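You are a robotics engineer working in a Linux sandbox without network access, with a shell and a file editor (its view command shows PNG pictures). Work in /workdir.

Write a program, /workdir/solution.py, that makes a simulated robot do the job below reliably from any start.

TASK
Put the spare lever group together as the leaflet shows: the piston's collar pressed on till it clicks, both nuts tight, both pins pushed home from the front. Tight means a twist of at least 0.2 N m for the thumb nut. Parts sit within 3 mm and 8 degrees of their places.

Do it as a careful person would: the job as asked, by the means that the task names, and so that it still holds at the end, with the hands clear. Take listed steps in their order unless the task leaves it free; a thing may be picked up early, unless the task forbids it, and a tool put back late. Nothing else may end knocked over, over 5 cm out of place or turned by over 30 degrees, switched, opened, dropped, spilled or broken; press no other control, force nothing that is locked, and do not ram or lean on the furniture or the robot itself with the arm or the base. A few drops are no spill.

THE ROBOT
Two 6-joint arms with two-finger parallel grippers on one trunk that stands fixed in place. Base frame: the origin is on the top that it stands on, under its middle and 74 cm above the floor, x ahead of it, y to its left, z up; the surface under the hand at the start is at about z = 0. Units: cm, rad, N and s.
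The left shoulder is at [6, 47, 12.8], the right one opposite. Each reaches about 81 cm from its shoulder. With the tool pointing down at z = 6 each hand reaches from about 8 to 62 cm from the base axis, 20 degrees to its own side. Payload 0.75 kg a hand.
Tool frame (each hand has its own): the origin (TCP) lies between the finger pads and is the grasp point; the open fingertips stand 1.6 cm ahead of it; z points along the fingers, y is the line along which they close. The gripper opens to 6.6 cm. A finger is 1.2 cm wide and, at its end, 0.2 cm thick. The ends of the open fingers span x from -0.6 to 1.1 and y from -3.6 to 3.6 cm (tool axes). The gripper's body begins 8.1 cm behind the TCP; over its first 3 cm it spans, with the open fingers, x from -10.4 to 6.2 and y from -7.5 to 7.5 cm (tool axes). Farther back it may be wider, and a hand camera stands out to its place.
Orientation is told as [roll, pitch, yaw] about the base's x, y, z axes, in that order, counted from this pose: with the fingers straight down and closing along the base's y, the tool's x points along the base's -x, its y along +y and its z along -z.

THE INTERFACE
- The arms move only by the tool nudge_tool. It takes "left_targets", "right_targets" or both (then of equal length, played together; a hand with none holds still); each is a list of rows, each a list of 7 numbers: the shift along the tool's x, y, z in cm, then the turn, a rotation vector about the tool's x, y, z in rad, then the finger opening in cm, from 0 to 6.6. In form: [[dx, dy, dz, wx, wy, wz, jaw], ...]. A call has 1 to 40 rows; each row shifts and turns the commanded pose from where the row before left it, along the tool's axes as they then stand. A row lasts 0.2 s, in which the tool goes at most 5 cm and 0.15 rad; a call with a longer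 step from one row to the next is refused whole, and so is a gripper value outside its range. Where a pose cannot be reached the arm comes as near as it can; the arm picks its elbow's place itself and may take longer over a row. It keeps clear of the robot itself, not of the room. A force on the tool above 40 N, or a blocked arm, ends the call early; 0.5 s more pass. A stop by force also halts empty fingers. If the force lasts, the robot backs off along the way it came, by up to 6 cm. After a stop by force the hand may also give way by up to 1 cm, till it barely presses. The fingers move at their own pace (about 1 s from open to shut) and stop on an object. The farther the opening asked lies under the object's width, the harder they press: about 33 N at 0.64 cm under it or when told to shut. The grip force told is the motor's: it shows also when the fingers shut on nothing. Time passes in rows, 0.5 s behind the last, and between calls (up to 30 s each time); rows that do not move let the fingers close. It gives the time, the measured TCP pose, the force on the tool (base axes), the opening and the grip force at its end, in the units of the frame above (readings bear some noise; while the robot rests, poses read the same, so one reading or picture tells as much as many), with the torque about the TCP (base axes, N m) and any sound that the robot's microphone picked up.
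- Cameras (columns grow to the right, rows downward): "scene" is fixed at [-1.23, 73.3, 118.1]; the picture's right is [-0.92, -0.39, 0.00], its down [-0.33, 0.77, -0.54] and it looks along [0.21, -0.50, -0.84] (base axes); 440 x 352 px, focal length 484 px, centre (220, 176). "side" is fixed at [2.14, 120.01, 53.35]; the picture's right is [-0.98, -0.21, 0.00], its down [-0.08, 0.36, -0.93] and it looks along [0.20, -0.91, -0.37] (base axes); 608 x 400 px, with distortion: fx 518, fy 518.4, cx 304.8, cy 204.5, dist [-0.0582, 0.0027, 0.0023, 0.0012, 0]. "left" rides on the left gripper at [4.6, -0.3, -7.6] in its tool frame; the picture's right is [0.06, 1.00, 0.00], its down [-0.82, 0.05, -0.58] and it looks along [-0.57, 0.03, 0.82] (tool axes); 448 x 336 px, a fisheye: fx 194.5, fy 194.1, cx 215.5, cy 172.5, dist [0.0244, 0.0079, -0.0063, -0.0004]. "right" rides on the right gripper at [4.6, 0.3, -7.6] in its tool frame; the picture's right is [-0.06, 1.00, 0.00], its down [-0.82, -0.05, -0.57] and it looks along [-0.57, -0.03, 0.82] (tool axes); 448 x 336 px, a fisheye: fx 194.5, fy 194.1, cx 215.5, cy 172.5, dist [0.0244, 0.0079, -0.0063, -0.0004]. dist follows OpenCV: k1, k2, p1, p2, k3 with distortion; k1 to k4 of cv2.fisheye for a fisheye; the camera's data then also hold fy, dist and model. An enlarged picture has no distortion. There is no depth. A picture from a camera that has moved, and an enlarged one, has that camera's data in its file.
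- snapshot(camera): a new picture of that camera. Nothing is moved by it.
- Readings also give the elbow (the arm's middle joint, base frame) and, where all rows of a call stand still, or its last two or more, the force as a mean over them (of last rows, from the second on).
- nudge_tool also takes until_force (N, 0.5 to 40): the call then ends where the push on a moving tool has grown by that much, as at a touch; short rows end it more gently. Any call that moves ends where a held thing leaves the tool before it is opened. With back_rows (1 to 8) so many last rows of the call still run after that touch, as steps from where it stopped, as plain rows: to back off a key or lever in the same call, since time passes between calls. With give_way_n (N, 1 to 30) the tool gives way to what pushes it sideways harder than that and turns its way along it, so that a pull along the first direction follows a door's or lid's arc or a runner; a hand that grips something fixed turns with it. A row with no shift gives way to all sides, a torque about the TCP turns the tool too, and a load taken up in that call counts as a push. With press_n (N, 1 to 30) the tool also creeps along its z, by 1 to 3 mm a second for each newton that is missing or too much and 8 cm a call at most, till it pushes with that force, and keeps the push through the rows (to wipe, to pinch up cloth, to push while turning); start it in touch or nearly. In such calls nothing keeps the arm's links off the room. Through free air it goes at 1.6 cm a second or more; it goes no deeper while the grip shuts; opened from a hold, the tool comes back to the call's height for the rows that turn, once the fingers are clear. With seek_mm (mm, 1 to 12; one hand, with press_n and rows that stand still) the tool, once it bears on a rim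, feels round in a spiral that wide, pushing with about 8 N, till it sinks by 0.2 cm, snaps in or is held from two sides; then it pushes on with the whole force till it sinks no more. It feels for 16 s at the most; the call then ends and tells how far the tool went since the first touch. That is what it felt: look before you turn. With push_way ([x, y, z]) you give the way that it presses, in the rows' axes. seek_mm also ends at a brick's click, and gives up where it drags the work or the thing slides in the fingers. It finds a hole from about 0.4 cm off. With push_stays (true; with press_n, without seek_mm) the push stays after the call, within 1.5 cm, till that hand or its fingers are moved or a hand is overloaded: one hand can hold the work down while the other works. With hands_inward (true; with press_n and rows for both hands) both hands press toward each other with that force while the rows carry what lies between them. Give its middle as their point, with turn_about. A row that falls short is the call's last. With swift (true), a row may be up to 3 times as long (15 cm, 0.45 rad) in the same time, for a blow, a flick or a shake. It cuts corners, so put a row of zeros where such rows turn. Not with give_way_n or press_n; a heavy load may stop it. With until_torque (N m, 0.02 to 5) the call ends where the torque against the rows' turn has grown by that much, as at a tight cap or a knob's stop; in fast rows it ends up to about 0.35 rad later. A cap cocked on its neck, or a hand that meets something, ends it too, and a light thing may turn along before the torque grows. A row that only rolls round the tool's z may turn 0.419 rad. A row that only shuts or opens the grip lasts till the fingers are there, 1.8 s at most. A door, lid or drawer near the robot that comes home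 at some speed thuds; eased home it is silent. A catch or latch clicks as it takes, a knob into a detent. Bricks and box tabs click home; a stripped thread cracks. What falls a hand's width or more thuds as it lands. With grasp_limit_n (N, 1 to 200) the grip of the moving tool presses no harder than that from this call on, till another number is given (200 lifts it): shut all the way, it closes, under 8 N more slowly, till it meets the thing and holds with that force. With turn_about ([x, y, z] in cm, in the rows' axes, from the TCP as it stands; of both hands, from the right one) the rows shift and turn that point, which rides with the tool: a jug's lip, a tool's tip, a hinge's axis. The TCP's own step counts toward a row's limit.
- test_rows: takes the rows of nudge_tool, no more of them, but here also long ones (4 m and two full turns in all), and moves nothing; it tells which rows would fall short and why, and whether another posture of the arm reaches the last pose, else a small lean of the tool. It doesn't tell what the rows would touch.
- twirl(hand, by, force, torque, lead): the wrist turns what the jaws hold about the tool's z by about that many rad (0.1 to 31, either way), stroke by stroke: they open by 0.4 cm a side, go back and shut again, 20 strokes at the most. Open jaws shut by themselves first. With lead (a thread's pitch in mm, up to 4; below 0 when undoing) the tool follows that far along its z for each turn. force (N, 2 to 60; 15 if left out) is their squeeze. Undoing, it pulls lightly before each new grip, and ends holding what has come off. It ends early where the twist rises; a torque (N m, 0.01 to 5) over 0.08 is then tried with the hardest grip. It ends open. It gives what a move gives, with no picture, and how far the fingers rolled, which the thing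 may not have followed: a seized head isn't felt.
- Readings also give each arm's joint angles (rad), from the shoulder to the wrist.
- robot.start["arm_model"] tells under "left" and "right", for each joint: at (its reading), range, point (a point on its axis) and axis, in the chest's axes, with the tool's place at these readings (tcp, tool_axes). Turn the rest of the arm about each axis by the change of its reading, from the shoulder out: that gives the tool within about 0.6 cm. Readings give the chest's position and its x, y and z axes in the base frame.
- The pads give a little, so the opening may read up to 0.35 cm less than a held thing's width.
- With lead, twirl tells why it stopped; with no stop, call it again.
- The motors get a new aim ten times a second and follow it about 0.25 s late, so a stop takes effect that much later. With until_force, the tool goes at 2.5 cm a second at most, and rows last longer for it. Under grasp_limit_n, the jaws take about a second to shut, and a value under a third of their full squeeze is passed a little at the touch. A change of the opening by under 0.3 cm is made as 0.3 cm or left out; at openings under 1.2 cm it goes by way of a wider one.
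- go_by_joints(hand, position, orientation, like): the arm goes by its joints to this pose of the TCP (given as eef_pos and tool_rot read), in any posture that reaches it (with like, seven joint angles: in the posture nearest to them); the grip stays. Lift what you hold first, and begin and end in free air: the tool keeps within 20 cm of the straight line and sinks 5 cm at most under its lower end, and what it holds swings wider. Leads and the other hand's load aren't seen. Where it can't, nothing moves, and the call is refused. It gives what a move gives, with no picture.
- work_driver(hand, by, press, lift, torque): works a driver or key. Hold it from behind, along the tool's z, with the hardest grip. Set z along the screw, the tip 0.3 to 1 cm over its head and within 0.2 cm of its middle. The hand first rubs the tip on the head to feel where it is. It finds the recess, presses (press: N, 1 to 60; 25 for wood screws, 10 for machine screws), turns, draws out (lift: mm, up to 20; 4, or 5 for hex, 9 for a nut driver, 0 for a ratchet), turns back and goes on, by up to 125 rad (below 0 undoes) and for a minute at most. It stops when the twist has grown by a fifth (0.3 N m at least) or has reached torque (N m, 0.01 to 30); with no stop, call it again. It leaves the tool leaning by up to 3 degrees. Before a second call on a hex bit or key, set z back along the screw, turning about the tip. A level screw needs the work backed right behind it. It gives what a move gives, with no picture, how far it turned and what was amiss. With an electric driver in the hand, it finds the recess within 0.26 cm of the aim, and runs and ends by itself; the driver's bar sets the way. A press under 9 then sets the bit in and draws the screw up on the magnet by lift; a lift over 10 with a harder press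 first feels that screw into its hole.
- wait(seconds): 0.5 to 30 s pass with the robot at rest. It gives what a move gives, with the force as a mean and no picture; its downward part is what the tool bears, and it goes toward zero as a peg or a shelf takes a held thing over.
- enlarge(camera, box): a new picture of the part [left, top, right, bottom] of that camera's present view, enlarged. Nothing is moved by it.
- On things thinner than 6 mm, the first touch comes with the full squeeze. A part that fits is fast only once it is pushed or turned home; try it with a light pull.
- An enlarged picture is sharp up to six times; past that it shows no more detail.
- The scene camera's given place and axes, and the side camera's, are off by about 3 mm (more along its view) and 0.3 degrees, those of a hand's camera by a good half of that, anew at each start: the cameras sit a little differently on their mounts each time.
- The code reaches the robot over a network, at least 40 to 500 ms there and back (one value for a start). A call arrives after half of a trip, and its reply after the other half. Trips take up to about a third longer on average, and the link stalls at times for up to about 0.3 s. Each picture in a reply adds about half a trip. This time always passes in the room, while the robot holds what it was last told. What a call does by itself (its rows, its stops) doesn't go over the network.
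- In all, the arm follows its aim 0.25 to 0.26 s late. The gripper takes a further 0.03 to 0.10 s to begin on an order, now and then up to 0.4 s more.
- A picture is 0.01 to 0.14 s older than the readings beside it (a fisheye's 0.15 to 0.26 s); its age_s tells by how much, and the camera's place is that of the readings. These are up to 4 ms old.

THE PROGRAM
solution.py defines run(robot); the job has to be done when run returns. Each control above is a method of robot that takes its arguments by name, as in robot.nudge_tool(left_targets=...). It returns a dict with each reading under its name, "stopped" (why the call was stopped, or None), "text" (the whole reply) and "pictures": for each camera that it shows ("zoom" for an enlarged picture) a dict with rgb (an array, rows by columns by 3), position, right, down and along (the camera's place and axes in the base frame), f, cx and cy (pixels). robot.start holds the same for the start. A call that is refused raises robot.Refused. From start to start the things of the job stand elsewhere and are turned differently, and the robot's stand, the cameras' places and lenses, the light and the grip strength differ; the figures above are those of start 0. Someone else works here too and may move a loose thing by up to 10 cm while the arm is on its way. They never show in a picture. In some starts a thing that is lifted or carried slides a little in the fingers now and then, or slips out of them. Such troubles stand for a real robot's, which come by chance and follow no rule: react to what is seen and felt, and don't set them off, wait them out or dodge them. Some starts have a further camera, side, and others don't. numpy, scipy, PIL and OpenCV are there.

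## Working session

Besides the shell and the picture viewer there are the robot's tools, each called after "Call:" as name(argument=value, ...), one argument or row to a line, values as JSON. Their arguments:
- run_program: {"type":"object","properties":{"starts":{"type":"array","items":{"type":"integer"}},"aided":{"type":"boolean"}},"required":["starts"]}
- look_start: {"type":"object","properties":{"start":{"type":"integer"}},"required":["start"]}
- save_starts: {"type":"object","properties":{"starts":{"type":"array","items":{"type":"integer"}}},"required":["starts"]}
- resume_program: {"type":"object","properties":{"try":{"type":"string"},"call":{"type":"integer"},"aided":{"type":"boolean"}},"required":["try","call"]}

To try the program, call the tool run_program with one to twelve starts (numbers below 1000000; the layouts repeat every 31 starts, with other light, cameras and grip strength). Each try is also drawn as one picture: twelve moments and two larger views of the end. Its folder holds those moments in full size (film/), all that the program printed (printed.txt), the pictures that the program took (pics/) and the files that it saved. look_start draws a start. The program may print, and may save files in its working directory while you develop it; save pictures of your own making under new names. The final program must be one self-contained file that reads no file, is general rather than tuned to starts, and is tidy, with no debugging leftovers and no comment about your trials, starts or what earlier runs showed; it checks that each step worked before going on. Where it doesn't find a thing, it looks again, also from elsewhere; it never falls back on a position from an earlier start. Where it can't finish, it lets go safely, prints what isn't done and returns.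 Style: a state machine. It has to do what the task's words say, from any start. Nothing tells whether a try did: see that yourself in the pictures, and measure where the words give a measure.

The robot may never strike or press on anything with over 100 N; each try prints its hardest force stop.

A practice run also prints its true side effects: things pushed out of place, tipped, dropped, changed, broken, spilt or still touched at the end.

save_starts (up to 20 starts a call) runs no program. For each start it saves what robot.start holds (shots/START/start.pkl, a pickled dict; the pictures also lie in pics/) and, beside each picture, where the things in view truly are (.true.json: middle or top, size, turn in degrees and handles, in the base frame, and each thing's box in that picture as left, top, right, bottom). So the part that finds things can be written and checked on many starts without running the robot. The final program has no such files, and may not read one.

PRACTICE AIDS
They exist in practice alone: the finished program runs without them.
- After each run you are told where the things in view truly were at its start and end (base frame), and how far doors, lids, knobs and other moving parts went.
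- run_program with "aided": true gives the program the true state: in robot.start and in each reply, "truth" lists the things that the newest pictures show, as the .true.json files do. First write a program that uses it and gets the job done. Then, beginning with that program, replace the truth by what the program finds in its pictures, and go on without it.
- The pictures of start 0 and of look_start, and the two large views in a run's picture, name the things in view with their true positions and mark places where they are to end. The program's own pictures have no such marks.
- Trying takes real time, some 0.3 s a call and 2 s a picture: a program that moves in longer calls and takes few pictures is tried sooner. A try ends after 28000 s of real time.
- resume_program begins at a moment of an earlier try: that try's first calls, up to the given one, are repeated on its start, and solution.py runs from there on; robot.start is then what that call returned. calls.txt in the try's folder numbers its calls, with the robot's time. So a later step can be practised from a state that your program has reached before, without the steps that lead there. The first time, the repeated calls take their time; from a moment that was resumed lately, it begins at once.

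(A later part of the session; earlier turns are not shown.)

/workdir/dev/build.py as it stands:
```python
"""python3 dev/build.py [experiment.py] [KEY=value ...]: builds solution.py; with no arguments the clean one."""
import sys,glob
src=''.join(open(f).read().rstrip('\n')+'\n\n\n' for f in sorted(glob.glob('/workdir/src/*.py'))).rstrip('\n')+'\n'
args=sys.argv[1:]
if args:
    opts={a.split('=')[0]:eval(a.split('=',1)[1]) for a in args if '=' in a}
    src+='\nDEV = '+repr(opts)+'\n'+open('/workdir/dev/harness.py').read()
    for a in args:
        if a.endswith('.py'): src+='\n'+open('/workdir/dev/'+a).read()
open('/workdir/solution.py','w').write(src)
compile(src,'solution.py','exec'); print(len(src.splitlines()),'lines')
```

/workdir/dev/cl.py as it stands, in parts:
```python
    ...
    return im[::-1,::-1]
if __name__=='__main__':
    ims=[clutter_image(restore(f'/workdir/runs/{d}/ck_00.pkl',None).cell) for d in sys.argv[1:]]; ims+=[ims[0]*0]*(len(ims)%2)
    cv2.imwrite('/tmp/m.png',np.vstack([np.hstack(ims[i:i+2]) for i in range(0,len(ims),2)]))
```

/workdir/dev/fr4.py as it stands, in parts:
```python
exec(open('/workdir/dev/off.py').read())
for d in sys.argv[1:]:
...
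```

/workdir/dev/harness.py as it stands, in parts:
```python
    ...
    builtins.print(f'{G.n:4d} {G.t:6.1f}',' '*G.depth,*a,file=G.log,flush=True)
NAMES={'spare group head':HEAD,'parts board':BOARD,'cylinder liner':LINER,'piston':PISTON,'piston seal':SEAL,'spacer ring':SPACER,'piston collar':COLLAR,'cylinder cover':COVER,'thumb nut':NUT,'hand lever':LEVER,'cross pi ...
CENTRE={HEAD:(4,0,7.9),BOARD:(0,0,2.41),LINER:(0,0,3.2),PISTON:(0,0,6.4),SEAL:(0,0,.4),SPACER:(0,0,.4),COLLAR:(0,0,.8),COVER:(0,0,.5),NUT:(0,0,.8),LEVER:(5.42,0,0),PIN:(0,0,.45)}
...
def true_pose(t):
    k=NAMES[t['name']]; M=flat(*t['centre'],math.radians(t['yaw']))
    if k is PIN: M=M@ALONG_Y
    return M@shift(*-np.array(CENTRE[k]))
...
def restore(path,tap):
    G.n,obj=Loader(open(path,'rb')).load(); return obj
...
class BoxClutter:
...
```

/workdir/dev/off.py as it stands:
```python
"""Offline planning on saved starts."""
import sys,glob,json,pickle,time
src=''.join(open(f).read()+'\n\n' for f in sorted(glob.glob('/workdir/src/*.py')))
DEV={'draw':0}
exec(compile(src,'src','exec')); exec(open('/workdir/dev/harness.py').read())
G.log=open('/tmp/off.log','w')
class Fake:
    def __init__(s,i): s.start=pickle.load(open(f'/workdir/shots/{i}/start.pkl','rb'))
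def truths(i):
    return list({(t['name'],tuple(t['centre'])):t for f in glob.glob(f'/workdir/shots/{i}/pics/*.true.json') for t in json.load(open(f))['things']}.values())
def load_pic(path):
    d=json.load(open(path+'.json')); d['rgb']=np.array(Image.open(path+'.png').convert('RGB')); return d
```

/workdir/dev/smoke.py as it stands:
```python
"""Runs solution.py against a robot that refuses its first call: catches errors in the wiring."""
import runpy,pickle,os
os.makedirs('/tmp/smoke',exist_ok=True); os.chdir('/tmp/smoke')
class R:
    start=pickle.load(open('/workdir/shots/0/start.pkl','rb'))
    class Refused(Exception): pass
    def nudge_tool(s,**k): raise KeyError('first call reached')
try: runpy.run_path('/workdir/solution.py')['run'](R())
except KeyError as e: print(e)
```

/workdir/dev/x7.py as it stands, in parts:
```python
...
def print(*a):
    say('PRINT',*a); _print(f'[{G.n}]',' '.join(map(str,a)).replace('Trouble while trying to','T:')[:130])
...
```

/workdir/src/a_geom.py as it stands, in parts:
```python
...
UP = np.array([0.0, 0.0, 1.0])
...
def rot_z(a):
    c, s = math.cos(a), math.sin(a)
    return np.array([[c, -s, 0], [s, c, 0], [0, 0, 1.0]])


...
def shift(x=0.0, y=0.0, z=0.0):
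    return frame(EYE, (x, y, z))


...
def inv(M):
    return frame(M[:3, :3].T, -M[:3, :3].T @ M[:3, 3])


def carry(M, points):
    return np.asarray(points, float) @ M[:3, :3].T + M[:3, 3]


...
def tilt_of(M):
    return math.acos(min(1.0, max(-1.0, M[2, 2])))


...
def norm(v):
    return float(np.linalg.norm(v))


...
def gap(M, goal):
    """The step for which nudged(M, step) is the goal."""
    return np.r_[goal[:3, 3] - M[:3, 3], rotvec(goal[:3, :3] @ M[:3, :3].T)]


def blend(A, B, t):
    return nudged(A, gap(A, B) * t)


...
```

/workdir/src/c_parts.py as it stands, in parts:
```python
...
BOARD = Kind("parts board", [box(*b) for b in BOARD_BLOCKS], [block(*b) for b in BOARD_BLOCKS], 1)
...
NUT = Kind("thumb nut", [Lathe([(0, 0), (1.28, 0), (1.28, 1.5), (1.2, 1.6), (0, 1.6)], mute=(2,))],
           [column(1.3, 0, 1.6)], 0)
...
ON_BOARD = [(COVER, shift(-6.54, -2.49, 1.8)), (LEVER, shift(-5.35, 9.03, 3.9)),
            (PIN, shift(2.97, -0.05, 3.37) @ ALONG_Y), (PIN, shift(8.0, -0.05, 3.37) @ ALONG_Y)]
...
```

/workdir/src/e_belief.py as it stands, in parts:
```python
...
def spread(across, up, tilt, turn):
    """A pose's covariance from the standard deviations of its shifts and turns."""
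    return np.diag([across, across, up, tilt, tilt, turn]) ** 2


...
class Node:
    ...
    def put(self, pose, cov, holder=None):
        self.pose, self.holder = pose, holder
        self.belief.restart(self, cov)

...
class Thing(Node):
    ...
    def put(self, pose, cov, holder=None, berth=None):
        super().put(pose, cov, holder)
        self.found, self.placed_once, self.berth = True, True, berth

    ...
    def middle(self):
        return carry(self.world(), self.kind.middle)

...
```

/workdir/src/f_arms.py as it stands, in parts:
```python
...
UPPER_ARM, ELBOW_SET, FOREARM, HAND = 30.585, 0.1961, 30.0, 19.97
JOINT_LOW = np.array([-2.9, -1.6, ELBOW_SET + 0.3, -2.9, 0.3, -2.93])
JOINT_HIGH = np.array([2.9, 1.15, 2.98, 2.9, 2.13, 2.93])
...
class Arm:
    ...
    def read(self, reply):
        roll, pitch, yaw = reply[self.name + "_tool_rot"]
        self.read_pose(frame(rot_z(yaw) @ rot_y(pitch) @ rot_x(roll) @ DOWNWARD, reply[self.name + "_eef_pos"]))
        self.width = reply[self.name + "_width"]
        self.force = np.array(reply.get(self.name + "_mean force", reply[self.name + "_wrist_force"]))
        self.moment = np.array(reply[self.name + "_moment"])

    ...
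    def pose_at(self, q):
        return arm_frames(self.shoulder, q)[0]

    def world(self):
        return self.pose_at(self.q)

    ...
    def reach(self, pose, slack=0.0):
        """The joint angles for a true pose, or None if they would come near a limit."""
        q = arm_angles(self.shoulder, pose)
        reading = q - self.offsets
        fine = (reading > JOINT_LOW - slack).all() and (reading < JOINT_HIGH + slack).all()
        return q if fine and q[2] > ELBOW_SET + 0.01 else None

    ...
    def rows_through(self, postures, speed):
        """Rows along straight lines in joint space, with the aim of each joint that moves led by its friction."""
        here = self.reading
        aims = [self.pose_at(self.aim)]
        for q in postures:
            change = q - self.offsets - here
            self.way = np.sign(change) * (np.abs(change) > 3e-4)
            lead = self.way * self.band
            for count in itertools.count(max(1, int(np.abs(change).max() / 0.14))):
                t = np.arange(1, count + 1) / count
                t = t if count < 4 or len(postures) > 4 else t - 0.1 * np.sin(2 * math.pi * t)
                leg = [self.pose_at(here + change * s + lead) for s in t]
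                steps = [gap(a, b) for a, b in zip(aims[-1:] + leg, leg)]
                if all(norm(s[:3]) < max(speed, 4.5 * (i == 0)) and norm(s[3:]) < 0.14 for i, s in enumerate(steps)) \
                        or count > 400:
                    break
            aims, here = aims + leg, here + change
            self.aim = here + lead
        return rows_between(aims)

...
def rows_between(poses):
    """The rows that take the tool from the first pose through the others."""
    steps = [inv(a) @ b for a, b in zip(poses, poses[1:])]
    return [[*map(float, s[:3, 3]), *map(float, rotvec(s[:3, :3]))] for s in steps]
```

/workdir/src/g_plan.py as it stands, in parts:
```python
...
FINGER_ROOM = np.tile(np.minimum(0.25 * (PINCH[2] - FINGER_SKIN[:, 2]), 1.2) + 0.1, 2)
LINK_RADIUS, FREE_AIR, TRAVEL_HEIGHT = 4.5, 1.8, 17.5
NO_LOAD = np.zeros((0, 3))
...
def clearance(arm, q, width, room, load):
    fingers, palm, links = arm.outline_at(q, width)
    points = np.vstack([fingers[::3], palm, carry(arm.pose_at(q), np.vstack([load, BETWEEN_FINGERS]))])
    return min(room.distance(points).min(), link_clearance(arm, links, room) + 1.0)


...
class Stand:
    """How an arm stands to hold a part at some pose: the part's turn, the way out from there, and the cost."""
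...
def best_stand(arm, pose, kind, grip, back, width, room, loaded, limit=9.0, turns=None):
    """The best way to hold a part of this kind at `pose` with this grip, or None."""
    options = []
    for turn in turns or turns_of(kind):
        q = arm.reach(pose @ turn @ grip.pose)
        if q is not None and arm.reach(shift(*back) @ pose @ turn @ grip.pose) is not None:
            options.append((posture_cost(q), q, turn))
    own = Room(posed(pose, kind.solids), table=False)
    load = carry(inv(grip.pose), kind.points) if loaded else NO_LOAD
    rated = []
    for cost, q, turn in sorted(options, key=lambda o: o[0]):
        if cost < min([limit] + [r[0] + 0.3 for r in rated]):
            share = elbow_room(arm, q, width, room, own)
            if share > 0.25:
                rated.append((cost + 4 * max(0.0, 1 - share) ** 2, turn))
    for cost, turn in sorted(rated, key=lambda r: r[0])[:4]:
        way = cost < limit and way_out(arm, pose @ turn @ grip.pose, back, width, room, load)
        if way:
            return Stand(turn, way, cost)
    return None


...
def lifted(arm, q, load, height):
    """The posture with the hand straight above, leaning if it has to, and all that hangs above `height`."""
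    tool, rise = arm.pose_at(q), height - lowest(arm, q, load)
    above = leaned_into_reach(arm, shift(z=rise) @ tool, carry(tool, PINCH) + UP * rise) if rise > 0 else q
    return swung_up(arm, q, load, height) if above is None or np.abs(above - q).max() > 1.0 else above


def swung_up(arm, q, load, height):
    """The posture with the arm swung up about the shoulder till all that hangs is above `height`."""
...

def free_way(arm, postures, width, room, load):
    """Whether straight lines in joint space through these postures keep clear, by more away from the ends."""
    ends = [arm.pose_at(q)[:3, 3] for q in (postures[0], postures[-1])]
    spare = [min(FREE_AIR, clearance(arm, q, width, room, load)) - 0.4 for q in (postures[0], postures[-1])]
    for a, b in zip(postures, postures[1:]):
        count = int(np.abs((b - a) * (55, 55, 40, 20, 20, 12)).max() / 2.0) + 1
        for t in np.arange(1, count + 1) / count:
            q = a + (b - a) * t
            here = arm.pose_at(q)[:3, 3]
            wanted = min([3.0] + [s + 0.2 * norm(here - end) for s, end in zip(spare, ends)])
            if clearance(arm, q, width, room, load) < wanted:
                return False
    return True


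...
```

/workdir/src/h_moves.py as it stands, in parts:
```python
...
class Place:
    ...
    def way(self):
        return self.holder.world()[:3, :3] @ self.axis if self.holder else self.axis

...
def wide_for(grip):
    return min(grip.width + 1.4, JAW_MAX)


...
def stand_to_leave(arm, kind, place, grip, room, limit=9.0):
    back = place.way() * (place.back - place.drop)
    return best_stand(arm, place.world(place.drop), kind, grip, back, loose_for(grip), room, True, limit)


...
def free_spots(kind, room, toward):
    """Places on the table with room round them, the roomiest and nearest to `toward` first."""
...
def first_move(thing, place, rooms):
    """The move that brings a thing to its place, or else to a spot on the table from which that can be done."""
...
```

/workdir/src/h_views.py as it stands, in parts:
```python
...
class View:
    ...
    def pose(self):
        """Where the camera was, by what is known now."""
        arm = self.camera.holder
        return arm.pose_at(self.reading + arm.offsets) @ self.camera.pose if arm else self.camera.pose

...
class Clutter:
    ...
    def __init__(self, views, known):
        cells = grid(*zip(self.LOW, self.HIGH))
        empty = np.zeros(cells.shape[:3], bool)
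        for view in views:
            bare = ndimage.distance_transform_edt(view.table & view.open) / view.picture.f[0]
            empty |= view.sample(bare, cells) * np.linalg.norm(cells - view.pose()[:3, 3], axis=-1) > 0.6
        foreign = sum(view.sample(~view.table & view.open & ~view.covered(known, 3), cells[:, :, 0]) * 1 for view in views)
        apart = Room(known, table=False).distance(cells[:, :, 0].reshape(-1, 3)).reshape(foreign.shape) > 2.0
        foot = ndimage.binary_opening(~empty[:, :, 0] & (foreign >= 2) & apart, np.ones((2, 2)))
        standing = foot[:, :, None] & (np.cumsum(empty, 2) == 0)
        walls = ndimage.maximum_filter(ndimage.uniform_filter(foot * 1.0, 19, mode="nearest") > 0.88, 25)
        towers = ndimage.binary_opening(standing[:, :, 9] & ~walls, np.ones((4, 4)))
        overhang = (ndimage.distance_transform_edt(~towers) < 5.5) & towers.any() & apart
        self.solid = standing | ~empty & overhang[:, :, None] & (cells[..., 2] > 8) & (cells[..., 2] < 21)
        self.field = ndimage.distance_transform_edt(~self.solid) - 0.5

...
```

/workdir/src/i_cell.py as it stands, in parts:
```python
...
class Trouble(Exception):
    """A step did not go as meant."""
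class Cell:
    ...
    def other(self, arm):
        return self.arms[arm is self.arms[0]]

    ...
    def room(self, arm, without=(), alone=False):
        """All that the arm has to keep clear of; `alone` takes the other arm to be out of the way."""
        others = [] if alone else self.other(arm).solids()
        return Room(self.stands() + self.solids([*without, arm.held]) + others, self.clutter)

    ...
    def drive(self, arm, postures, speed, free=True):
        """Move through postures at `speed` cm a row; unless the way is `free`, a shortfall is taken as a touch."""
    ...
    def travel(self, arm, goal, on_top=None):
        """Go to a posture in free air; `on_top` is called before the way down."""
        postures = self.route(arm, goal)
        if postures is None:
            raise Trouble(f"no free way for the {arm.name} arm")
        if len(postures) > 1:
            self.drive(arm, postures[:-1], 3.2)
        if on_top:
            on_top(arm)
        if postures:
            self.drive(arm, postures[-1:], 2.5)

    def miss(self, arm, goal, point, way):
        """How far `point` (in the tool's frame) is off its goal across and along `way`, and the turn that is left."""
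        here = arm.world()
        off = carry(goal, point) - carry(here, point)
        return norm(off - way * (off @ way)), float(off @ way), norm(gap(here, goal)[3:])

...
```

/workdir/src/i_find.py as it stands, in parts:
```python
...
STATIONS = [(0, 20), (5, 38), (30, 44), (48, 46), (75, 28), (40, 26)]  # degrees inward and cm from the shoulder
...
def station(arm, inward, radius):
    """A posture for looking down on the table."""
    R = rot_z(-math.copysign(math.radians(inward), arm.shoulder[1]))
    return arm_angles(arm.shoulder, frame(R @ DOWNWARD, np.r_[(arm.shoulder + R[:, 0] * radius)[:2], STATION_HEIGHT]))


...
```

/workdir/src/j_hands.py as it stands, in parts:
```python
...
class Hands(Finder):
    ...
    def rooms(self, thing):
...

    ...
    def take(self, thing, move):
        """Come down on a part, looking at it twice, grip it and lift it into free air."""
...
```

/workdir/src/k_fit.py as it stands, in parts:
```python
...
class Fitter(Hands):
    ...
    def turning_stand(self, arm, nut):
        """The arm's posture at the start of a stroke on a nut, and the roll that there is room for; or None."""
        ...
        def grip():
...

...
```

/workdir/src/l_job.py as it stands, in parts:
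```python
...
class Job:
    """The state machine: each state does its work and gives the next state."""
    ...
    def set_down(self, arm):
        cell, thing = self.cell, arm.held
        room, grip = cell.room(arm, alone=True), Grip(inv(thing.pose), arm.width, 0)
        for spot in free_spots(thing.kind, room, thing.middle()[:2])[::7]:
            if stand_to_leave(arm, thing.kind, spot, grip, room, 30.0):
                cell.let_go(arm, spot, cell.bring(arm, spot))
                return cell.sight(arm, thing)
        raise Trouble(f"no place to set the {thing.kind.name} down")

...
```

```bash
cd /workdir; python3 - <<'E'
p='src/g_plan.py'; s=open(p).read()
i=s.index("def free_way(")
s=s[:i]+'''def free_way(arm, postures, width, room, load, margin):
    """Whether straight lines in joint space through these postures keep clear by `margin`, or less near the ends."""
    ends = [(arm.pose_at(q)[:3, 3], clearance(arm, q, width, room, load) - 0.4) for q in (postures[0], postures[-1])]
    for a, b in zip(postures, postures[1:]):
        count = int(np.abs((b - a) * (55, 55, 40, 20, 20, 12)).max() / 2.0) + 1
        for t in np.arange(1, count + 1) / count:
            q = a + (b - a) * t
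            wanted = min([margin] + [spare + 0.2 * norm(arm.pose_at(q)[:3, 3] - end) for end, spare in ends])
            if clearance(arm, q, width, room, load) < wanted:
                return False
    return True


def way_up(arm, q, width, room, load, height, margin):
    """Postures from `q` in free air up to a height, by a step aside if something overhangs. None if there is no way."""
    def climbs():
        yield [lifted(arm, q, load, height)]
        yield [swung_up(arm, q, load, height)]
        for distance, angle in itertools.product((3, 6, 10), np.arange(8) * math.pi / 4):
            aside = arm.reach(shift(*rot_z(angle)[:, 0] * distance + UP * 1.5) @ arm.pose_at(q))
            if aside is not None:
                yield [aside, lifted(arm, aside, load, height)]

    return next((stops for stops in climbs() if clearance(arm, stops[-1], width, room, load) > margin
                 and free_way(arm, [q, *stops], width, room, load, margin)), None)


def route(arm, goal, width, room, load):
    """The postures up and over the top of what stands on the table, and those down to `goal`; None if there is no way."""
    start = arm.q
    if norm(arm.pose_at(start)[:3, 3] - arm.pose_at(goal)[:3, 3]) < 7 and free_way(arm, [start, goal], width, room, load, 3.0):
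        return [], [goal]
    for margin, height in itertools.product((3.0, 1.5), TRAVEL_HEIGHTS):
        up = way_up(arm, start, width, room, load, height, margin)
        down = up and way_up(arm, goal, width, room, load, height, margin)
        for pull in (0, 0.3, 0.6) if down else ():
            drawn = [np.clip(swung_up(arm, q + (0, -pull, pull, 0, 0, 0), load, height), JOINT_LOW, JOINT_HIGH)
                     for q in (up[-1], down[-1]) if pull]
            if free_way(arm, [up[-1], *drawn, down[-1]], width, room, load, margin):
                return [*up, *drawn, down[-1]], [*down[:-1], goal]
    return None
'''
s=s.replace("LINK_RADIUS, FREE_AIR, TRAVEL_HEIGHT = 4.5, 1.8, 17.5","LINK_RADIUS, FREE_AIR, TRAVEL_HEIGHTS = 4.5, 1.8, (17.5, 20.5, 24.0, 28.5)")
s=s.replace("""        if way:
            return Stand(turn, way, cost)""","""        if way and any(way_up(arm, way[-1], width, room, load, height, 1.8) for height in TRAVEL_HEIGHTS[1:3]):
            return Stand(turn, way, cost)""")
open(p,'w').write(s)

p='src/i_cell.py'; s=open(p).read()
a=s.index("        postures = self.route(arm, goal)"); b=s.index("    def miss(")
s=s[:a]+'''        legs = self.route(arm, goal)
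        if legs is None:
            raise Trouble(f"no free way for the {arm.name} arm")
        for postures, speed, then in zip(legs, (3.2, 2.5), (on_top, None)):
            postures = [b for a, b in zip([arm.q, *postures], postures) if np.abs(b - a).max() > 0.01]
            if postures:
                self.drive(arm, postures, speed)
            if then:
                then(arm)

'''+s[b:]
open(p,'w').write(s)

p='src/f_arms.py'; s=open(p).read()
s=s.replace("ELBOW_SET + 0.3, -2.9","ELBOW_SET + 0.5, -2.9")
s=s.replace("""                steps = [gap(a, b) for a, b in zip(aims[-1:] + leg, leg)]
                if all(norm(s[:3]) < max(speed, 4.5 * (i == 0)) and norm(s[3:]) < 0.14 for i, s in enumerate(steps)) \\
                        or count > 400:
                    break
""","""                steps = [gap(a, b) for a, b in zip([self.pose_at(here + lead)] + leg, leg)]
                if all(norm(s[:3]) < speed and norm(s[3:]) < 0.135 for s in steps):
                    break
""")
s=s.replace('''    """The rows that take the tool from the first pose through the others."""
    steps = [inv(a) @ b for a, b in zip(poses, poses[1:])]
''','''    """The rows that take the tool from the first pose through the others."""
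    steps = []
    for a, b in zip(poses, poses[1:]):
        count = int(max(norm(gap(a, b)[:3]) / 4.8, norm(gap(a, b)[3:]) / 0.148)) + 1
        steps += [inv(blend(a, b, i / count)) @ blend(a, b, (i + 1) / count) for i in range(count)]
''')
open(p,'w').write(s)

p='src/h_views.py'; s=open(p).read()
s=s.replace("""        self.solid = standing | ~empty & overhang[:, :, None] & (cells[..., 2] > 8) & (cells[..., 2] < 21)
""","""        hanging = ~empty & overhang[:, :, None] & (cells[..., 2] > 8) & (cells[..., 2] < 21)
        self.solid = standing | ndimage.binary_opening(hanging, np.ones((2, 2, 2)))
""")
open(p,'w').write(s)

p='src/l_job.py'; s=open(p).read()
s=s.replace("""        for spot in free_spots(thing.kind, room, thing.middle()[:2])[::7]:
            if stand_to_leave(arm, thing.kind, spot, grip, room, 30.0):
""","""        for limit, spot in itertools.product((2.0, 30.0), free_spots(thing.kind, room, thing.middle()[:2])[::7]):
            if stand_to_leave(arm, thing.kind, spot, grip, room, limit):
""")
open(p,'w').write(s)
E
cat > dev/p1.py <<'E'
exec(open('/workdir/dev/off.py').read())
# plan and route all steps offline on all layouts; clutter from the true boxes
def job_for(lay):
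    job=Job(Fake(lay)); cell=job.cell; T=truths(lay); used=[]
    for t in cell.things[:10]:
        c=[x for x in T if NAMES.get(x['name']) is t.kind and not any(x is u for u in used)]
        if not c and t.kind is BOARD:
            cv=[x for x in T if x['name'] in('cylinder cover','hand lever')][0]; t.put(true_pose(cv)@inv(ON_BOARD[cv['name']=='hand lever'][1]),spread(.1,.1,.01,.01)); continue
        if not c: t.put(shift(*((-2+5*(t is cell.things[9]),-9,.8) if t.kind is NUT else (20,20,0))),spread(.1,.1,.01,.01),cell.things[1] if t.kind is NUT else None); continue
        used.append(c[0]); P=true_pose(c[0]); b=cell.things[1]
        t.put(inv(b.world())@P,spread(.1,.1,.01,.01),b) if t.kind is NUT else t.put(P,spread(.1,.1,.01,.01))
    cell.clutter=BoxClutter(T)
    for a in cell.arms: a.reading=station(a,*STATIONS[0])
    return job
def plan_all(job,line):
    cell=job.cell
    for s in job.steps:
        if s.place:
            for k in range(2):
                t0=time.time(); m=first_move(s.thing,s.place,cell.rooms(s.thing))
                line+=f" {s.thing.kind.name[:2]}:"+(f"{m.arm.name[0]}{m.cost:.1f}{'' if m.place is s.place else 'R'}" if m else 'NONE')+(f"({time.time()-t0:.0f}s)" if time.time()-t0>4 else '')
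                if not m: break
                a=m.arm; cell.other(a).reading=station(cell.other(a),*STATIONS[0])-cell.other(a).offsets; room=cell.room(a); load=carry(inv(m.grip.pose),s.thing.kind.points)
                if route(a,m.take.way[-1],wide_for(m.grip),room,NO_LOAD) is None: line+='!1'
                a.reading=m.take.way[-1]-a.offsets
                if route(a,m.leave.way[-1],m.grip.width,cell.room(a,[s.thing]),load) is None: line+='!2'
                a.reading=m.leave.way[-1]-a.offsets
                if m.place is s.place: break
                s.thing.put(m.place.pose,spread(.1,.1,.01,.01))
            s.thing.put(s.place.pose,spread(.1,.1,.01,.01),s.place.holder,s.place)
        elif 'down' in s.text:
            s.thing.pose[2,3]=10.6; st=[(a,*x) for a in cell.arms for x in [cell.turning_stand(a,s.thing)] if x]
            line+=' turn:'+(','.join(f"{a.name[0]}{math.degrees(math.pi-tilt_of(a.pose_at(q))):.0f}/{sp:.1f}" for a,q,sp in st) or 'NONE')
    print(line,flush=True)
if __name__=='__main__':
    for d in sys.argv[1:]:
        if 'start' in d:
            job=restore(f'/workdir/runs/{d}/ck_00.pkl',None); plan_all(job,d)
        else: plan_all(job_for(int(d)),d)
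E
python3 dev/p1.py 043_start0 043_start4 043_start12 043_start26 & (python3 dev/p1.py $(seq 0 30) > /tmp/p1.txt 2>&1); wait; cat /tmp/p1.txt
```

```text
043_start0 li:l0.3 pi:l0.3 se:l0.0 sp:l0.2 se:l0.2 co:l0.0 co:r1.1 th:r0.0 turn:l0/1.8,r0/1.8 th:r0.3 turn:l0/1.8,r3/1.7 le:r0.4 pi:r0.5 pi:r0.7
043_start4 li:l0.1 pi:l1.4 se:l0.0 sp:l0.6 se:l0.0 co:l0.0 co:r0.0R(5s) co:l1.0 th:r1.7 turn:l0/1.7,r27/0.5 th:r1.1 turn:l0/1.8,r21/2.0 le:r1.3 pi:r0.4 pi:r0.3
043_start12 li:l0.0 pi:l0.1 se:l0.0 sp:l0.1 se:l0.0 co:l0.1 co:r3.5 th:r0.0R th:l0.1 turn:l0/1.5 th:r1.0 turn:l0/1.8,r21/2.0 le:r0.1R le:l0.0 pi:r0.3 pi:r0.3
043_start26 li:l0.4 pi:l0.8 se:l0.0 sp:l0.0 se:l0.0 co:l0.0 co:r0.1R co:l1.1 th:r1.0 turn:l0/1.2,r16/1.6 th:r0.4 turn:l0/1.8,r10/2.0 le:r0.6 pi:r0.4 pi:r0.4
0 li:l0.1 pi:l0.1 se:l0.0 sp:l0.2 se:l0.0 co:l0.0 co:r1.1 th:r0.0 turn:l0/1.8,r0/1.8 th:r0.2 turn:l0/1.8,r3/1.7 le:r0.4 pi:r0.5 pi:r0.7
1 li:l0.1 pi:l0.1 se:l0.1 sp:l0.0 se:l0.0 co:l0.0 co:r0.1R(5s) co:l1.4 th:r1.3 turn:l0/1.8,r22/1.9 th:r1.0 turn:l0/1.8,r21/2.0 le:r0.8 pi:r0.4 pi:r0.4
2 li:l0.0 pi:l0.1 se:l0.0 sp:l0.1 se:l0.0 co:l0.0 co:r2.0 th:r1.9 turn:l0/1.7,r22/1.3 th:r0.5 turn:l0/1.8,r10/2.0 le:r1.0 pi:r0.3 pi:r0.3
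3 li:l1.4 pi:l2.6 se:l1.4 sp:l1.3 se:r0.0 co:l1.3 co:r1.2 th:r0.0 turn:r0/1.8 th:r0.4 turn:l18/2.0,r3/1.6 le:r0.1 pi:r0.7 pi:r0.6
4 li:l0.0 pi:l0.0 se:l0.0 sp:l0.2 se:l0.0 co:l0.0 co:r0.0R(5s) co:l1.0 th:r1.6 turn:l0/1.8,r27/0.5 th:r1.1 turn:l0/1.8,r21/2.0 le:r1.3 pi:r0.3 pi:r0.3
5 li:l1.4 pi:l1.9 se:l1.0 sp:l1.0 se:r0.0 co:r0.8 co:r1.2 th:r0.0 turn:l6/2.0,r0/1.8 th:r0.0 turn:r0/1.8 le:r0.1 pi:r0.3 pi:r0.3
6 li:l0.0 pi:l0.6 se:l0.0 sp:l0.0 se:r0.2 co:l0.0 co:r1.2 th:r0.0 turn:l3/1.6,r0/1.8 th:r0.3 turn:l0/1.8,r3/1.7 le:r0.1 pi:r0.6 pi:r0.4
7 li:r0.0 pi:l2.6 se:l2.2 sp:r0.4 se:l2.2 co:r0.5 co:r1.1 th:r0.0 turn:l15/2.0,r0/1.8 th:r0.0 turn:r0/1.8 le:r0.1 pi:r0.3 pi:r0.3
8 li:r0.3 pi:l1.7 se:l0.8 sp:l0.8 se:l0.8 co:l0.8 co:r1.2 th:r0.0 turn:l28/0.1,r0/1.8 th:r0.2 turn:l4/2.0,r0/1.8 le:r0.0 pi:r0.5 pi:r0.5
9 li:r0.3 pi:l0.7 se:r0.2 sp:r0.7 se:l0.7 co:l0.3 co:r1.3 th:r0.1 turn:l10/1.6,r0/1.8 th:r0.0 turn:l2/1.8,r0/1.8 le:r0.1 pi:r0.4 pi:r0.4
10 li:l0.0 pi:l0.1 se:l0.1 sp:l0.0 se:l0.2 co:l0.0 co:r0.0R co:l1.2 th:r2.2 turn:l0/1.8,r28/0.2 th:r0.8 turn:l0/1.8,r16/2.0 le:r1.4 pi:r0.4 pi:r0.3
11 li:l0.0 pi:l0.1 se:l0.0 sp:l1.6 se:l0.0 co:l0.0 co:l3.4 th:l2.1 turn:l0/1.8,r33/0.0 th:r1.3 turn:l0/1.8,r22/2.0 le:r1.8 pi:r0.3 pi:r0.3
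12 li:l0.0 pi:l0.0 se:l0.0 sp:l0.1 se:l0.0 co:l0.0 co:r3.6 th:l2.1 turn:l0/1.5 th:r1.1 turn:l0/1.8,r21/2.0 le:r0.1R le:l0.1 pi:r0.3 pi:r0.3
13 li:l0.6 pi:l1.3 se:l0.8 sp:l0.7 se:l0.8 co:l0.8 co:r0.1R co:l1.3 th:r0.8 turn:l24/0.3,r16/2.0 th:r1.2 turn:l0/1.8,r21/1.7 le:r0.8 pi:r0.7 pi:r0.5
14 li:l0.7 pi:l1.3 se:r0.8 sp:r0.3 se:l0.8 co:l0.7 co:r1.0 th:r0.0 turn:l0/1.8,r0/1.8 th:r0.0 turn:l22/0.2,r0/1.8 le:r0.1 pi:r0.3 pi:r0.3
15 li:l0.2 pi:l0.4 se:l0.1 sp:l0.3 se:r1.1 co:l3.6 co:r1.3 th:r1.1 turn:l4/1.6,r16/1.4 th:r0.2 turn:l0/1.8,r3/1.8 le:r1.3 pi:r0.4 pi:r0.4
16 li:l0.1 pi:l0.0 se:l0.2 sp:l0.0 se:l2.6 co:l0.4 co:r0.0R co:l1.1 th:r2.6 turn:l0/1.8,r31/0.0 th:r1.1 turn:l0/1.8,r21/2.0 le:r1.6 pi:r0.4 pi:r0.4
17 li:l0.0 pi:l0.1 se:l0.1 sp:l0.4 se:l0.1 co:l0.0 co:r1.2 th:r0.0 turn:l0/1.8,r0/1.8 th:r0.1 turn:l0/1.7,r0/1.8 le:r0.2 pi:r0.3 pi:r0.4
18 li:l0.0 pi:l0.0 se:l0.2 sp:l0.1 se:l0.0 co:l0.0 co:r0.0R co:l1.2 th:r1.6 turn:l0/1.7,r24/1.0 th:r0.8 turn:l0/1.8,r13/2.0 le:r0.9 pi:r0.3 pi:r0.3
19 li:l0.0 pi:l0.1 se:l0.0 sp:l0.0 se:l0.0 co:l0.0 co:r0.0R co:l1.0 th:r2.5 turn:l0/1.8,r32/0.0 th:r1.2 turn:l0/1.8,r22/2.0 le:r1.6 pi:r0.5 pi:r0.4
20 li:l0.0 pi:l0.0 se:l0.1 sp:l0.0 se:r0.3 co:l0.0 co:r1.4 th:r0.9 turn:l0/1.7,r12/1.6 th:r0.1 turn:l0/1.8,r0/1.8 le:r0.4 pi:r0.4 pi:r0.4
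21 li:l0.0 pi:l0.0 se:l0.0 sp:l0.0 se:l0.0 co:l0.0 co:r1.6 th:r2.0 turn:l0/1.8,r22/1.2 th:r0.3 turn:l0/1.8,r8/2.0 le:r0.9 pi:r0.4 pi:r0.3
22 li:l0.0 pi:l0.2 se:l0.0 sp:l0.0 se:l0.0 co:l0.0 co:r1.6 th:r1.7 turn:l0/1.8,r21/1.3 th:r0.3 turn:l0/1.8,r8/2.0 le:r0.8 pi:r0.4 pi:r0.4
23 li:r0.4 pi:l0.4 se:l0.1 sp:l1.5 se:l0.1 co:l0.1 co:r1.3 th:r1.4 turn:l3/1.7,r18/1.4 th:r0.4 turn:l0/1.8,r4/1.9 le:r0.6 pi:r0.3 pi:r0.4
24 li:r0.6 pi:l0.4 se:l0.2 sp:l0.2 se:r0.1 co:l0.1 co:r1.2 th:r0.7 turn:l9/1.6,r9/1.6 th:r0.2 turn:l0/1.8,r0/1.8 le:r0.2 pi:r0.3 pi:r0.4
25 li:l1.2 pi:l2.0 se:l1.4 sp:l1.4 se:l1.4 co:l1.3 co:r1.6 th:r0.4 turn:l15/2.0,r9/2.0 th:r2.9 turn:l30/0.1,r24/0.1 le:r1.7 pi:r0.9 pi:r1.7
26 li:l0.2 pi:l0.0 se:l0.0 sp:l0.0 se:l0.0 co:l0.0 co:r0.0R co:l1.3 th:r1.0 turn:l0/1.8,r18/1.6 th:r0.5 turn:l0/1.8,r12/2.0 le:r0.7 pi:r0.4 pi:r0.4
27 li:l0.1 pi:l0.8 se:l0.1 sp:l0.1 se:l0.1 co:l0.1 co:r1.2 th:r0.0 turn:l9/1.4,r0/1.8 th:r0.4 turn:l0/1.8,r7/1.5 le:r0.2 pi:r1.3R pi:l1.4 pi:r1.4R pi:l1.4
28 li:l0.2 pi:l0.8 se:l0.2 sp:r0.2 se:l0.2 co:l0.1 co:r1.1 th:r0.0 turn:l0/1.8,r0/1.7 th:r0.1 turn:l11/1.3,r0/1.8 le:r0.1 pi:r0.3 pi:r0.3
29 li:l0.0 pi:l0.0 se:l0.0 sp:r0.3 se:l0.0 co:l0.0 co:r1.7 th:r0.9 turn:l0/1.8,r15/1.5 th:r0.4 turn:l0/1.8,r4/1.8 le:r0.4 pi:r0.3 pi:r0.4
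30 li:l0.0 pi:l0.1 se:l0.1 sp:l0.1 se:l0.1 co:l0.0 co:r3.4 th:r2.1 turn:l0/1.7,r31/2.0 th:r0.0R th:l0.0 turn:l0/1.8 le:r0.0R le:l0.2 pi:r0.3R pi:l0.3 pi:r0.4R pi:l0.3
```

```bash
cd /workdir; python3 dev/build.py x7.py tries=3; python3 dev/smoke.py | tail -3
```

```text
2582 lines
KeyError: 'first call reached'

calls 0 t 0 real 0 cpu 1
```

Call:
run_program(
  starts=[0,4,12,26,8,17],
  aided=true,
)

```text
start 0: the program ran to its end; ended at 1353 s after 833 calls; force stops 0; side effects: none; picture: runs/044_start0/film.png
truly, at the start (base frame, cm): spare group head middle [27.0, 6.0, 7.9], turned 89.0 degrees; cylinder liner middle [47.2, 15.1, 3.2], turned 58.0 degrees; piston middle [42.8, 34.7, 6.4], turned -104.0 degrees; piston seal middle [23.0, 31.2, 0.4], turned -112.0 degrees; piston seal middle [28.5, 39.6, 0.4], turned -136.0 degrees; spacer ring middle [39.2, 6.1, 0.4], turned 13.0 degrees; cylinder cover middle [29.2, -18.7, 2.3], turned -63.0 degrees; hand lever middle [42.4, -19.5, 3.9], turned -63.0 degrees; cross pin middle [36.0, -26.0, 3.4], turned -63.0 degrees; cross pin middle [38.2, -30.4, 3.4], turned -63.0 degrees; piston collar middle [34.5, 25.3, 0.8], turned -52.0 degrees; thumb nut middle [26.9, -29.9, 1.6], turned -63.0 degrees; thumb nut middle [31.8, -35.2, 1.6], turned 98.0 degrees; parts board middle [34.3, -23.4, 2.4], turned -63.0 degrees; lever group leaflet middle [64.3, 2.2, 13.3], turned -91.0 degrees; mill crank middle [41.6, 49.2, 16.3], turned -90.0 degrees
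truly, at the end (base frame, cm): spare group head middle [27.0, 6.0, 7.9], turned 89.0 degrees; cylinder liner middle [27.0, 1.9, 6.4], turned -109.0 degrees; piston middle [27.0, 2.0, 9.4], turned -91.0 degrees; piston seal middle [27.0, 2.0, 4.2], turned -158.0 degrees; piston seal middle [27.0, 2.0, 5.8], turned 163.0 degrees; spacer ring middle [27.0, 2.0, 5.0], turned -137.0 degrees; cylinder cover middle [27.0, 2.0, 10.1], turned 89.0 degrees; hand lever middle [27.1, 7.4, 14.8], turned 88.0 degrees; cross pin middle [27.3, -2.8, 14.8], turned 88.0 degrees; cross pin middle [27.5, 2.0, 14.8], turned 89.0 degrees; piston collar middle [27.0, 2.0, 7.1], turned -83.0 degrees; thumb nut middle [31.6, 1.9, 11.4], turned -129.0 degrees; thumb nut middle [22.4, 2.1, 11.4], turned 95.0 degrees; mill crank middle [41.6, 49.2, 16.3], turned -90.0 degrees; crank nut middle [41.6, 53.4, 16.3], turned -90.0 degrees; mill hopper middle [41.6, 53.4, 11.5], turned -90.0 degrees
[286] T: put the collar on: the collar is not where it was
[508] T: start a thumb nut: the right arm stopped in row 19 (right hand): the arm was blocked (upper arm on something outside); the comm
[833] The lever group is put together.
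calls 833 t 1352.9 real 939 cpu 64

start 4: the program ran to its end; ended at 199 s after 157 calls; force stops 0; side effects: lg piston is still touched; picture: runs/044_start4/film.png
truly, at the start (base frame, cm): spare group head middle [30.5, 7.2, 7.9], turned -99.0 degrees; cylinder liner middle [44.3, 16.4, 3.2], turned -71.0 degrees; piston middle [49.2, 34.8, 6.4], turned -64.0 degrees; piston seal middle [23.7, 31.1, 0.4], turned 146.0 degrees; piston seal middle [17.0, 0.6, 0.4], turned -157.0 degrees; spacer ring middle [45.0, 5.6, 0.4], turned 44.0 degrees; cylinder cover middle [27.8, -16.8, 2.3], turned -109.0 degrees; hand lever middle [36.5, -26.8, 3.9], turned -109.0 degrees; cross pin middle [27.4, -26.8, 3.4], turned -109.0 degrees; cross pin middle [25.8, -31.5, 3.4], turned -109.0 degrees; piston collar middle [32.0, 26.3, 0.8], turned 108.0 degrees; thumb nut middle [18.2, -23.1, 1.6], turned -109.0 degrees; thumb nut middle [16.3, -28.8, 1.6], turned -109.0 degrees; parts board middle [28.0, -23.8, 2.4], turned -109.0 degrees; lever group leaflet middle [62.7, -1.2, 13.3], turned -91.0 degrees; mill crank middle [41.6, 49.2, 16.3], turned -90.0 degrees
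truly, at the end (base frame, cm): spare group head middle [30.5, 7.2, 7.9], turned -99.0 degrees; cylinder liner middle [31.1, 11.2, 6.4], turned 21.0 degrees; piston middle [18.1, 12.9, 9.0], turned -84.0 degrees; piston seal middle [23.7, 31.1, 0.4], turned 146.0 degrees; piston seal middle [17.0, 0.6, 0.4], turned -157.0 degrees; spacer ring middle [45.0, 5.6, 0.4], turned 44.0 degrees; cylinder cover middle [27.8, -16.8, 2.3], turned -109.0 degrees; hand lever middle [36.5, -26.8, 3.9], turned -109.0 degrees; cross pin middle [27.4, -26.8, 3.4], turned -109.0 degrees; cross pin middle [25.8, -31.5, 3.4], turned -109.0 degrees; piston collar middle [32.0, 26.3, 0.8], turned 108.0 degrees; thumb nut middle [18.2, -23.1, 1.6], turned -109.0 degrees; thumb nut middle [16.3, -28.8, 1.6], turned -109.0 degrees; parts board middle [28.0, -23.8, 2.4], turned -109.0 degrees; worn cone burr middle [27.6, 46.4, 2.0], turned -90.0 degrees; mill crank middle [41.6, 49.2, 16.3], turned -90.0 degrees
[141] T: put the piston in: the piston is not seen in the hand
[146] T: put the piston in: the piston is not seen in the hand
[152] T: put the piston in: the piston is not seen in the hand
[157] T: put the piston in: the piston is not seen in the hand
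[157] Not done: put the piston in; put the first seal on; put the spacer ring on; put the second seal on; put the collar on; press the c
calls 157 t 198.2 real 157 cpu 29

start 12: the program ran to its end; ended at 505 s after 386 calls; force stops 4, the hardest at 40 N; side effects: lg cover is still touched; picture: runs/044_start12/film.png
truly, at the start (base frame, cm): spare group head middle [39.3, 6.4, 7.9], turned -74.0 degrees; cylinder liner middle [29.6, 23.5, 3.2], turned 173.0 degrees; piston middle [46.1, 31.8, 6.4], turned -139.0 degrees; piston seal middle [29.0, 37.8, 0.4], turned 118.0 degrees; piston seal middle [9.7, 15.1, 0.4], turned 73.0 degrees; spacer ring middle [24.2, 12.1, 0.4], turned -131.0 degrees; cylinder cover middle [28.6, -12.9, 2.3], turned -91.0 degrees; hand lever middle [40.0, -19.7, 3.9], turned -91.0 degrees; cross pin middle [31.4, -22.5, 3.4], turned -91.0 degrees; cross pin middle [31.3, -27.5, 3.4], turned -91.0 degrees; piston collar middle [40.7, 24.3, 0.8], turned -97.0 degrees; thumb nut middle [20.0, -21.4, 1.6], turned 146.0 degrees; thumb nut middle [21.4, -27.8, 1.6], turned -91.0 degrees; parts board middle [31.0, -19.5, 2.4], turned -91.0 degrees; mill crank middle [41.6, 49.2, 16.3], turned -90.0 degrees; lever group leaflet middle [62.0, 0.5, 13.3], turned -85.0 degrees
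truly, at the end (base frame, cm): spare group head middle [39.3, 6.4, 7.9], turned -74.0 degrees; cylinder liner middle [38.1, 10.1, 6.4], turned 151.0 degrees; piston middle [38.3, 10.0, 9.6], turned -83.0 degrees; piston seal middle [38.1, 10.1, 6.0], turned 126.0 degrees; piston seal middle [38.1, 10.1, 4.4], turned 121.0 degrees; spacer ring middle [38.1, 10.1, 5.2], turned -33.0 degrees; cylinder cover middle [38.3, 10.0, 12.0], turned -71.0 degrees; hand lever middle [40.0, -19.7, 3.9], turned -91.0 degrees; cross pin middle [31.4, -22.5, 3.4], turned -91.0 degrees; cross pin middle [31.3, -27.5, 3.4], turned -91.0 degrees; piston collar middle [38.2, 10.1, 7.2], turned 156.0 degrees; thumb nut middle [20.0, -21.4, 1.6], turned 146.0 degrees; thumb nut middle [21.4, -27.8, 1.6], turned -91.0 degrees; mill crank middle [41.6, 49.2, 16.3], turned -90.0 degrees; crank nut middle [41.6, 53.4, 16.3], turned -90.0 degrees; mill hopper middle [41.6, 53.4, 11.5], turned -90.0 degrees
[373] T: put the cover on: the right arm stopped in row 3 (right hand): the force on the tool passed its limit at 40 N (the readings are
[379] T: put the cover on: the right arm stopped in row 2 (right hand): the force on the tool passed its limit at 40 N (the readings are
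[383] T: put the cover on: the right arm stopped in row 4 (right hand): the force on the tool passed its limit at 40 N (the readings are
[386] T: put the cover on: no free way for the right arm
[386] Not done: put the cover on; start a thumb nut; run a thumb nut down; start a thumb nut; run a thumb nut down; tighten a thumb nut;
calls 386 t 504.9 real 364 cpu 36

start 26: the program ran to its end; ended at 1025 s after 535 calls; force stops 0; side effects: none; picture: runs/044_start26/film.png
truly, at the start (base frame, cm): spare group head middle [30.5, 3.4, 7.9], turned -97.0 degrees; cylinder liner middle [40.3, 21.3, 3.2], turned -108.0 degrees; piston middle [43.4, 34.2, 6.4], turned 19.0 degrees; piston seal middle [14.7, 12.0, 0.4], turned 95.0 degrees; piston seal middle [13.2, 26.6, 0.4], turned -2.0 degrees; spacer ring middle [26.4, 35.5, 0.4], turned -110.0 degrees; cylinder cover middle [27.0, -18.6, 2.3], turned -90.0 degrees; hand lever middle [38.5, -25.2, 3.9], turned -90.0 degrees; cross pin middle [29.9, -28.1, 3.4], turned -90.0 degrees; cross pin middle [29.9, -33.1, 3.4], turned -90.0 degrees; piston collar middle [24.8, 23.4, 0.8], turned -59.0 degrees; thumb nut middle [20.0, -27.6, 1.6], turned -90.0 degrees; thumb nut middle [20.0, -33.6, 1.6], turned -90.0 degrees; parts board middle [29.5, -25.1, 2.4], turned -90.0 degrees; lever group leaflet middle [56.8, 1.5, 13.3], turned -89.0 degrees
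truly, at the end (base frame, cm): spare group head middle [30.5, 3.3, 7.9], turned -97.0 degrees; cylinder liner middle [31.0, 7.3, 6.4], turned 16.0 degrees; piston middle [31.0, 7.4, 9.4], turned -96.0 degrees; piston seal middle [31.0, 7.4, 4.2], turned 106.0 degrees; piston seal middle [31.0, 7.4, 5.8], turned 14.0 degrees; spacer ring middle [31.0, 7.4, 5.0], turned -141.0 degrees; cylinder cover middle [31.0, 7.4, 10.1], turned -97.0 degrees; hand lever middle [38.5, -25.2, 3.9], turned -90.0 degrees; cross pin middle [29.9, -28.1, 3.4], turned -90.0 degrees; cross pin middle [29.9, -33.1, 3.4], turned -90.0 degrees; piston collar middle [31.0, 7.4, 7.1], turned -96.0 degrees; thumb nut middle [20.0, -27.6, 1.6], turned -90.0 degrees; thumb nut middle [35.6, 6.8, 11.6], turned 139.0 degrees; mill crank middle [36.6, 49.2, 16.3], turned -90.0 degrees; crank nut middle [36.6, 53.4, 16.3], turned -90.0 degrees; mill hopper middle [36.6, 53.4, 11.5], turned -90.0 degrees
[523] T: start a thumb nut: the right arm stopped in row 13 (right hand): the arm was blocked (upper arm on something outside); the comm
[527] T: start a thumb nut: the right arm stopped in row 2 (right hand): the arm was blocked (upper arm on something outside); the comma
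[531] T: start a thumb nut: the right arm stopped in row 2 (right hand): the arm was blocked (upper arm on something outside); the comma
[535] Not done: start a thumb nut; run a thumb nut down; tighten a thumb nut; tighten a thumb nut; turn the piston rod into line; put th
calls 535 t 1024.8 real 634 cpu 49

start 8: the program ran to its end; ended at 148 s after 123 calls; force stops 0; side effects: none; picture: runs/044_start8/film.png
truly, at the start (base frame, cm): spare group head middle [31.2, -7.7, 7.9], turned -160.0 degrees; cylinder liner middle [23.8, 7.9, 3.2], turned -17.0 degrees; piston middle [44.5, 10.3, 6.4], turned 38.0 degrees; piston seal middle [27.3, 19.5, 0.4], turned -98.0 degrees; piston seal middle [23.2, 28.7, 0.4], turned -137.0 degrees; spacer ring middle [45.8, 28.9, 0.4], turned 135.0 degrees; cylinder cover middle [31.4, -28.0, 2.3], turned -94.0 degrees; hand lever middle [42.4, -35.3, 3.9], turned -94.0 degrees; cross pin middle [33.7, -37.6, 3.4], turned -94.0 degrees; cross pin middle [33.3, -42.6, 3.4], turned -94.0 degrees; piston collar middle [32.5, 12.3, 0.8], turned -111.0 degrees; thumb nut middle [23.8, -36.5, 1.6], turned -94.0 degrees; thumb nut middle [23.4, -42.5, 1.6], turned -94.0 degrees; crank nut middle [41.6, 43.4, 16.3], turned -90.0 degrees; mill hopper middle [41.6, 43.4, 11.5], turned -90.0 degrees; mill crank middle [41.6, 39.2, 16.3], turned -90.0 degrees
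truly, at the end (base frame, cm): spare group head middle [31.2, -7.7, 7.9], turned -160.0 degrees; cylinder liner middle [22.4, 7.2, 3.2], turned -18.0 degrees; piston middle [44.5, 10.3, 6.4], turned 38.0 degrees; piston seal middle [27.3, 19.5, 0.4], turned -98.0 degrees; piston seal middle [23.2, 28.7, 0.4], turned -137.0 degrees; spacer ring middle [45.8, 28.9, 0.4], turned 135.0 degrees; cylinder cover middle [31.4, -28.0, 2.3], turned -94.0 degrees; hand lever middle [42.4, -35.3, 3.9], turned -94.0 degrees; cross pin middle [33.7, -37.6, 3.4], turned -94.0 degrees; cross pin middle [33.3, -42.6, 3.4], turned -94.0 degrees; piston collar middle [32.5, 12.3, 0.8], turned -111.0 degrees; thumb nut middle [23.8, -36.5, 1.6], turned -94.0 degrees; thumb nut middle [23.4, -42.5, 1.6], turned -94.0 degrees; crank nut middle [41.6, 43.4, 16.3], turned -90.0 degrees; mill crank middle [41.6, 39.2, 16.3], turned -90.0 degrees; mill hopper middle [41.6, 43.4, 11.5], turned -90.0 degrees
[100] T: put the liner in: the liner cannot be brought to its place in this grip
[101] T: put the liner in: the liner cannot be brought to its place in this grip
[120] T: put the liner in: the fingers met something beside the liner
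[123] Not done: put the liner in; put the piston in; put the first seal on; put the spacer ring on; put the second seal on; put the coll
calls 123 t 147.8 real 109 cpu 22

start 17: the program ran to its end; ended at 1010 s after 553 calls; force stops 0; side effects: none; picture: runs/044_start17/film.png
truly, at the start (base frame, cm): spare group head middle [22.6, 3.9, 7.9], turned 92.0 degrees; cylinder liner middle [41.3, 14.6, 3.2], turned -15.0 degrees; piston middle [43.5, 29.8, 6.4], turned -131.0 degrees; piston seal middle [4.6, 12.2, 0.4], turned 91.0 degrees; piston seal middle [12.6, 32.6, 0.4], turned -155.0 degrees; spacer ring middle [22.5, 19.1, 0.4], turned -83.0 degrees; cylinder cover middle [21.5, -19.0, 2.3], turned -87.0 degrees; hand lever middle [33.4, -24.9, 3.9], turned -87.0 degrees; cross pin middle [24.9, -28.3, 3.4], turned -87.0 degrees; cross pin middle [25.2, -33.3, 3.4], turned -87.0 degrees; piston collar middle [30.6, 21.3, 0.8], turned -120.0 degrees; thumb nut middle [15.0, -28.4, 1.6], turned -87.0 degrees; thumb nut middle [15.6, -36.2, 1.6], turned 148.0 degrees; crank nut middle [36.6, 48.4, 16.3], turned -90.0 degrees; mill crank middle [36.6, 44.2, 16.3], turned -90.0 degrees; mill hopper middle [36.6, 48.4, 11.5], turned -90.0 degrees
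truly, at the end (base frame, cm): spare group head middle [22.6, 3.9, 7.9], turned 92.0 degrees; cylinder liner middle [22.8, -0.1, 6.4], turned 114.0 degrees; piston middle [22.7, -0.1, 9.4], turned 85.0 degrees; piston seal middle [22.8, -0.1, 5.8], turned 60.0 degrees; piston seal middle [22.7, -0.1, 4.2], turned 169.0 degrees; spacer ring middle [22.7, -0.1, 5.0], turned -92.0 degrees; cylinder cover middle [22.7, -0.1, 10.1], turned 92.0 degrees; hand lever middle [33.4, -24.9, 3.9], turned -87.0 degrees; cross pin middle [24.9, -28.3, 3.4], turned -87.0 degrees; cross pin middle [25.2, -33.3, 3.4], turned -87.0 degrees; piston collar middle [22.7, -0.1, 7.1], turned -160.0 degrees; thumb nut middle [15.0, -28.4, 1.6], turned -87.0 degrees; thumb nut middle [18.1, -0.3, 12.1], turned -132.0 degrees; crank nut middle [36.6, 48.4, 16.3], turned -90.0 degrees; mill crank middle [36.6, 44.2, 16.3], turned -90.0 degrees; mill hopper middle [36.6, 48.4, 11.5], turned -90.0 degrees
[105] T: put the liner in: the liner is not where it was
[435] The cover is not in its place; taking it again.
[446] T: put the cover on: the cover is not where it was
[519] T: run a thumb nut down: the thumb nut is not where it was
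[534] T: run a thumb nut down: the group head is not where it was
[547] T: run a thumb nut down: not in its place: group head
[553] Not done: run a thumb nut down; start a thumb nut; run a thumb nut down; tighten a thumb nut; tighten a thumb nut; turn the piston
calls 553 t 1010.0 real 636 cpu 61
```

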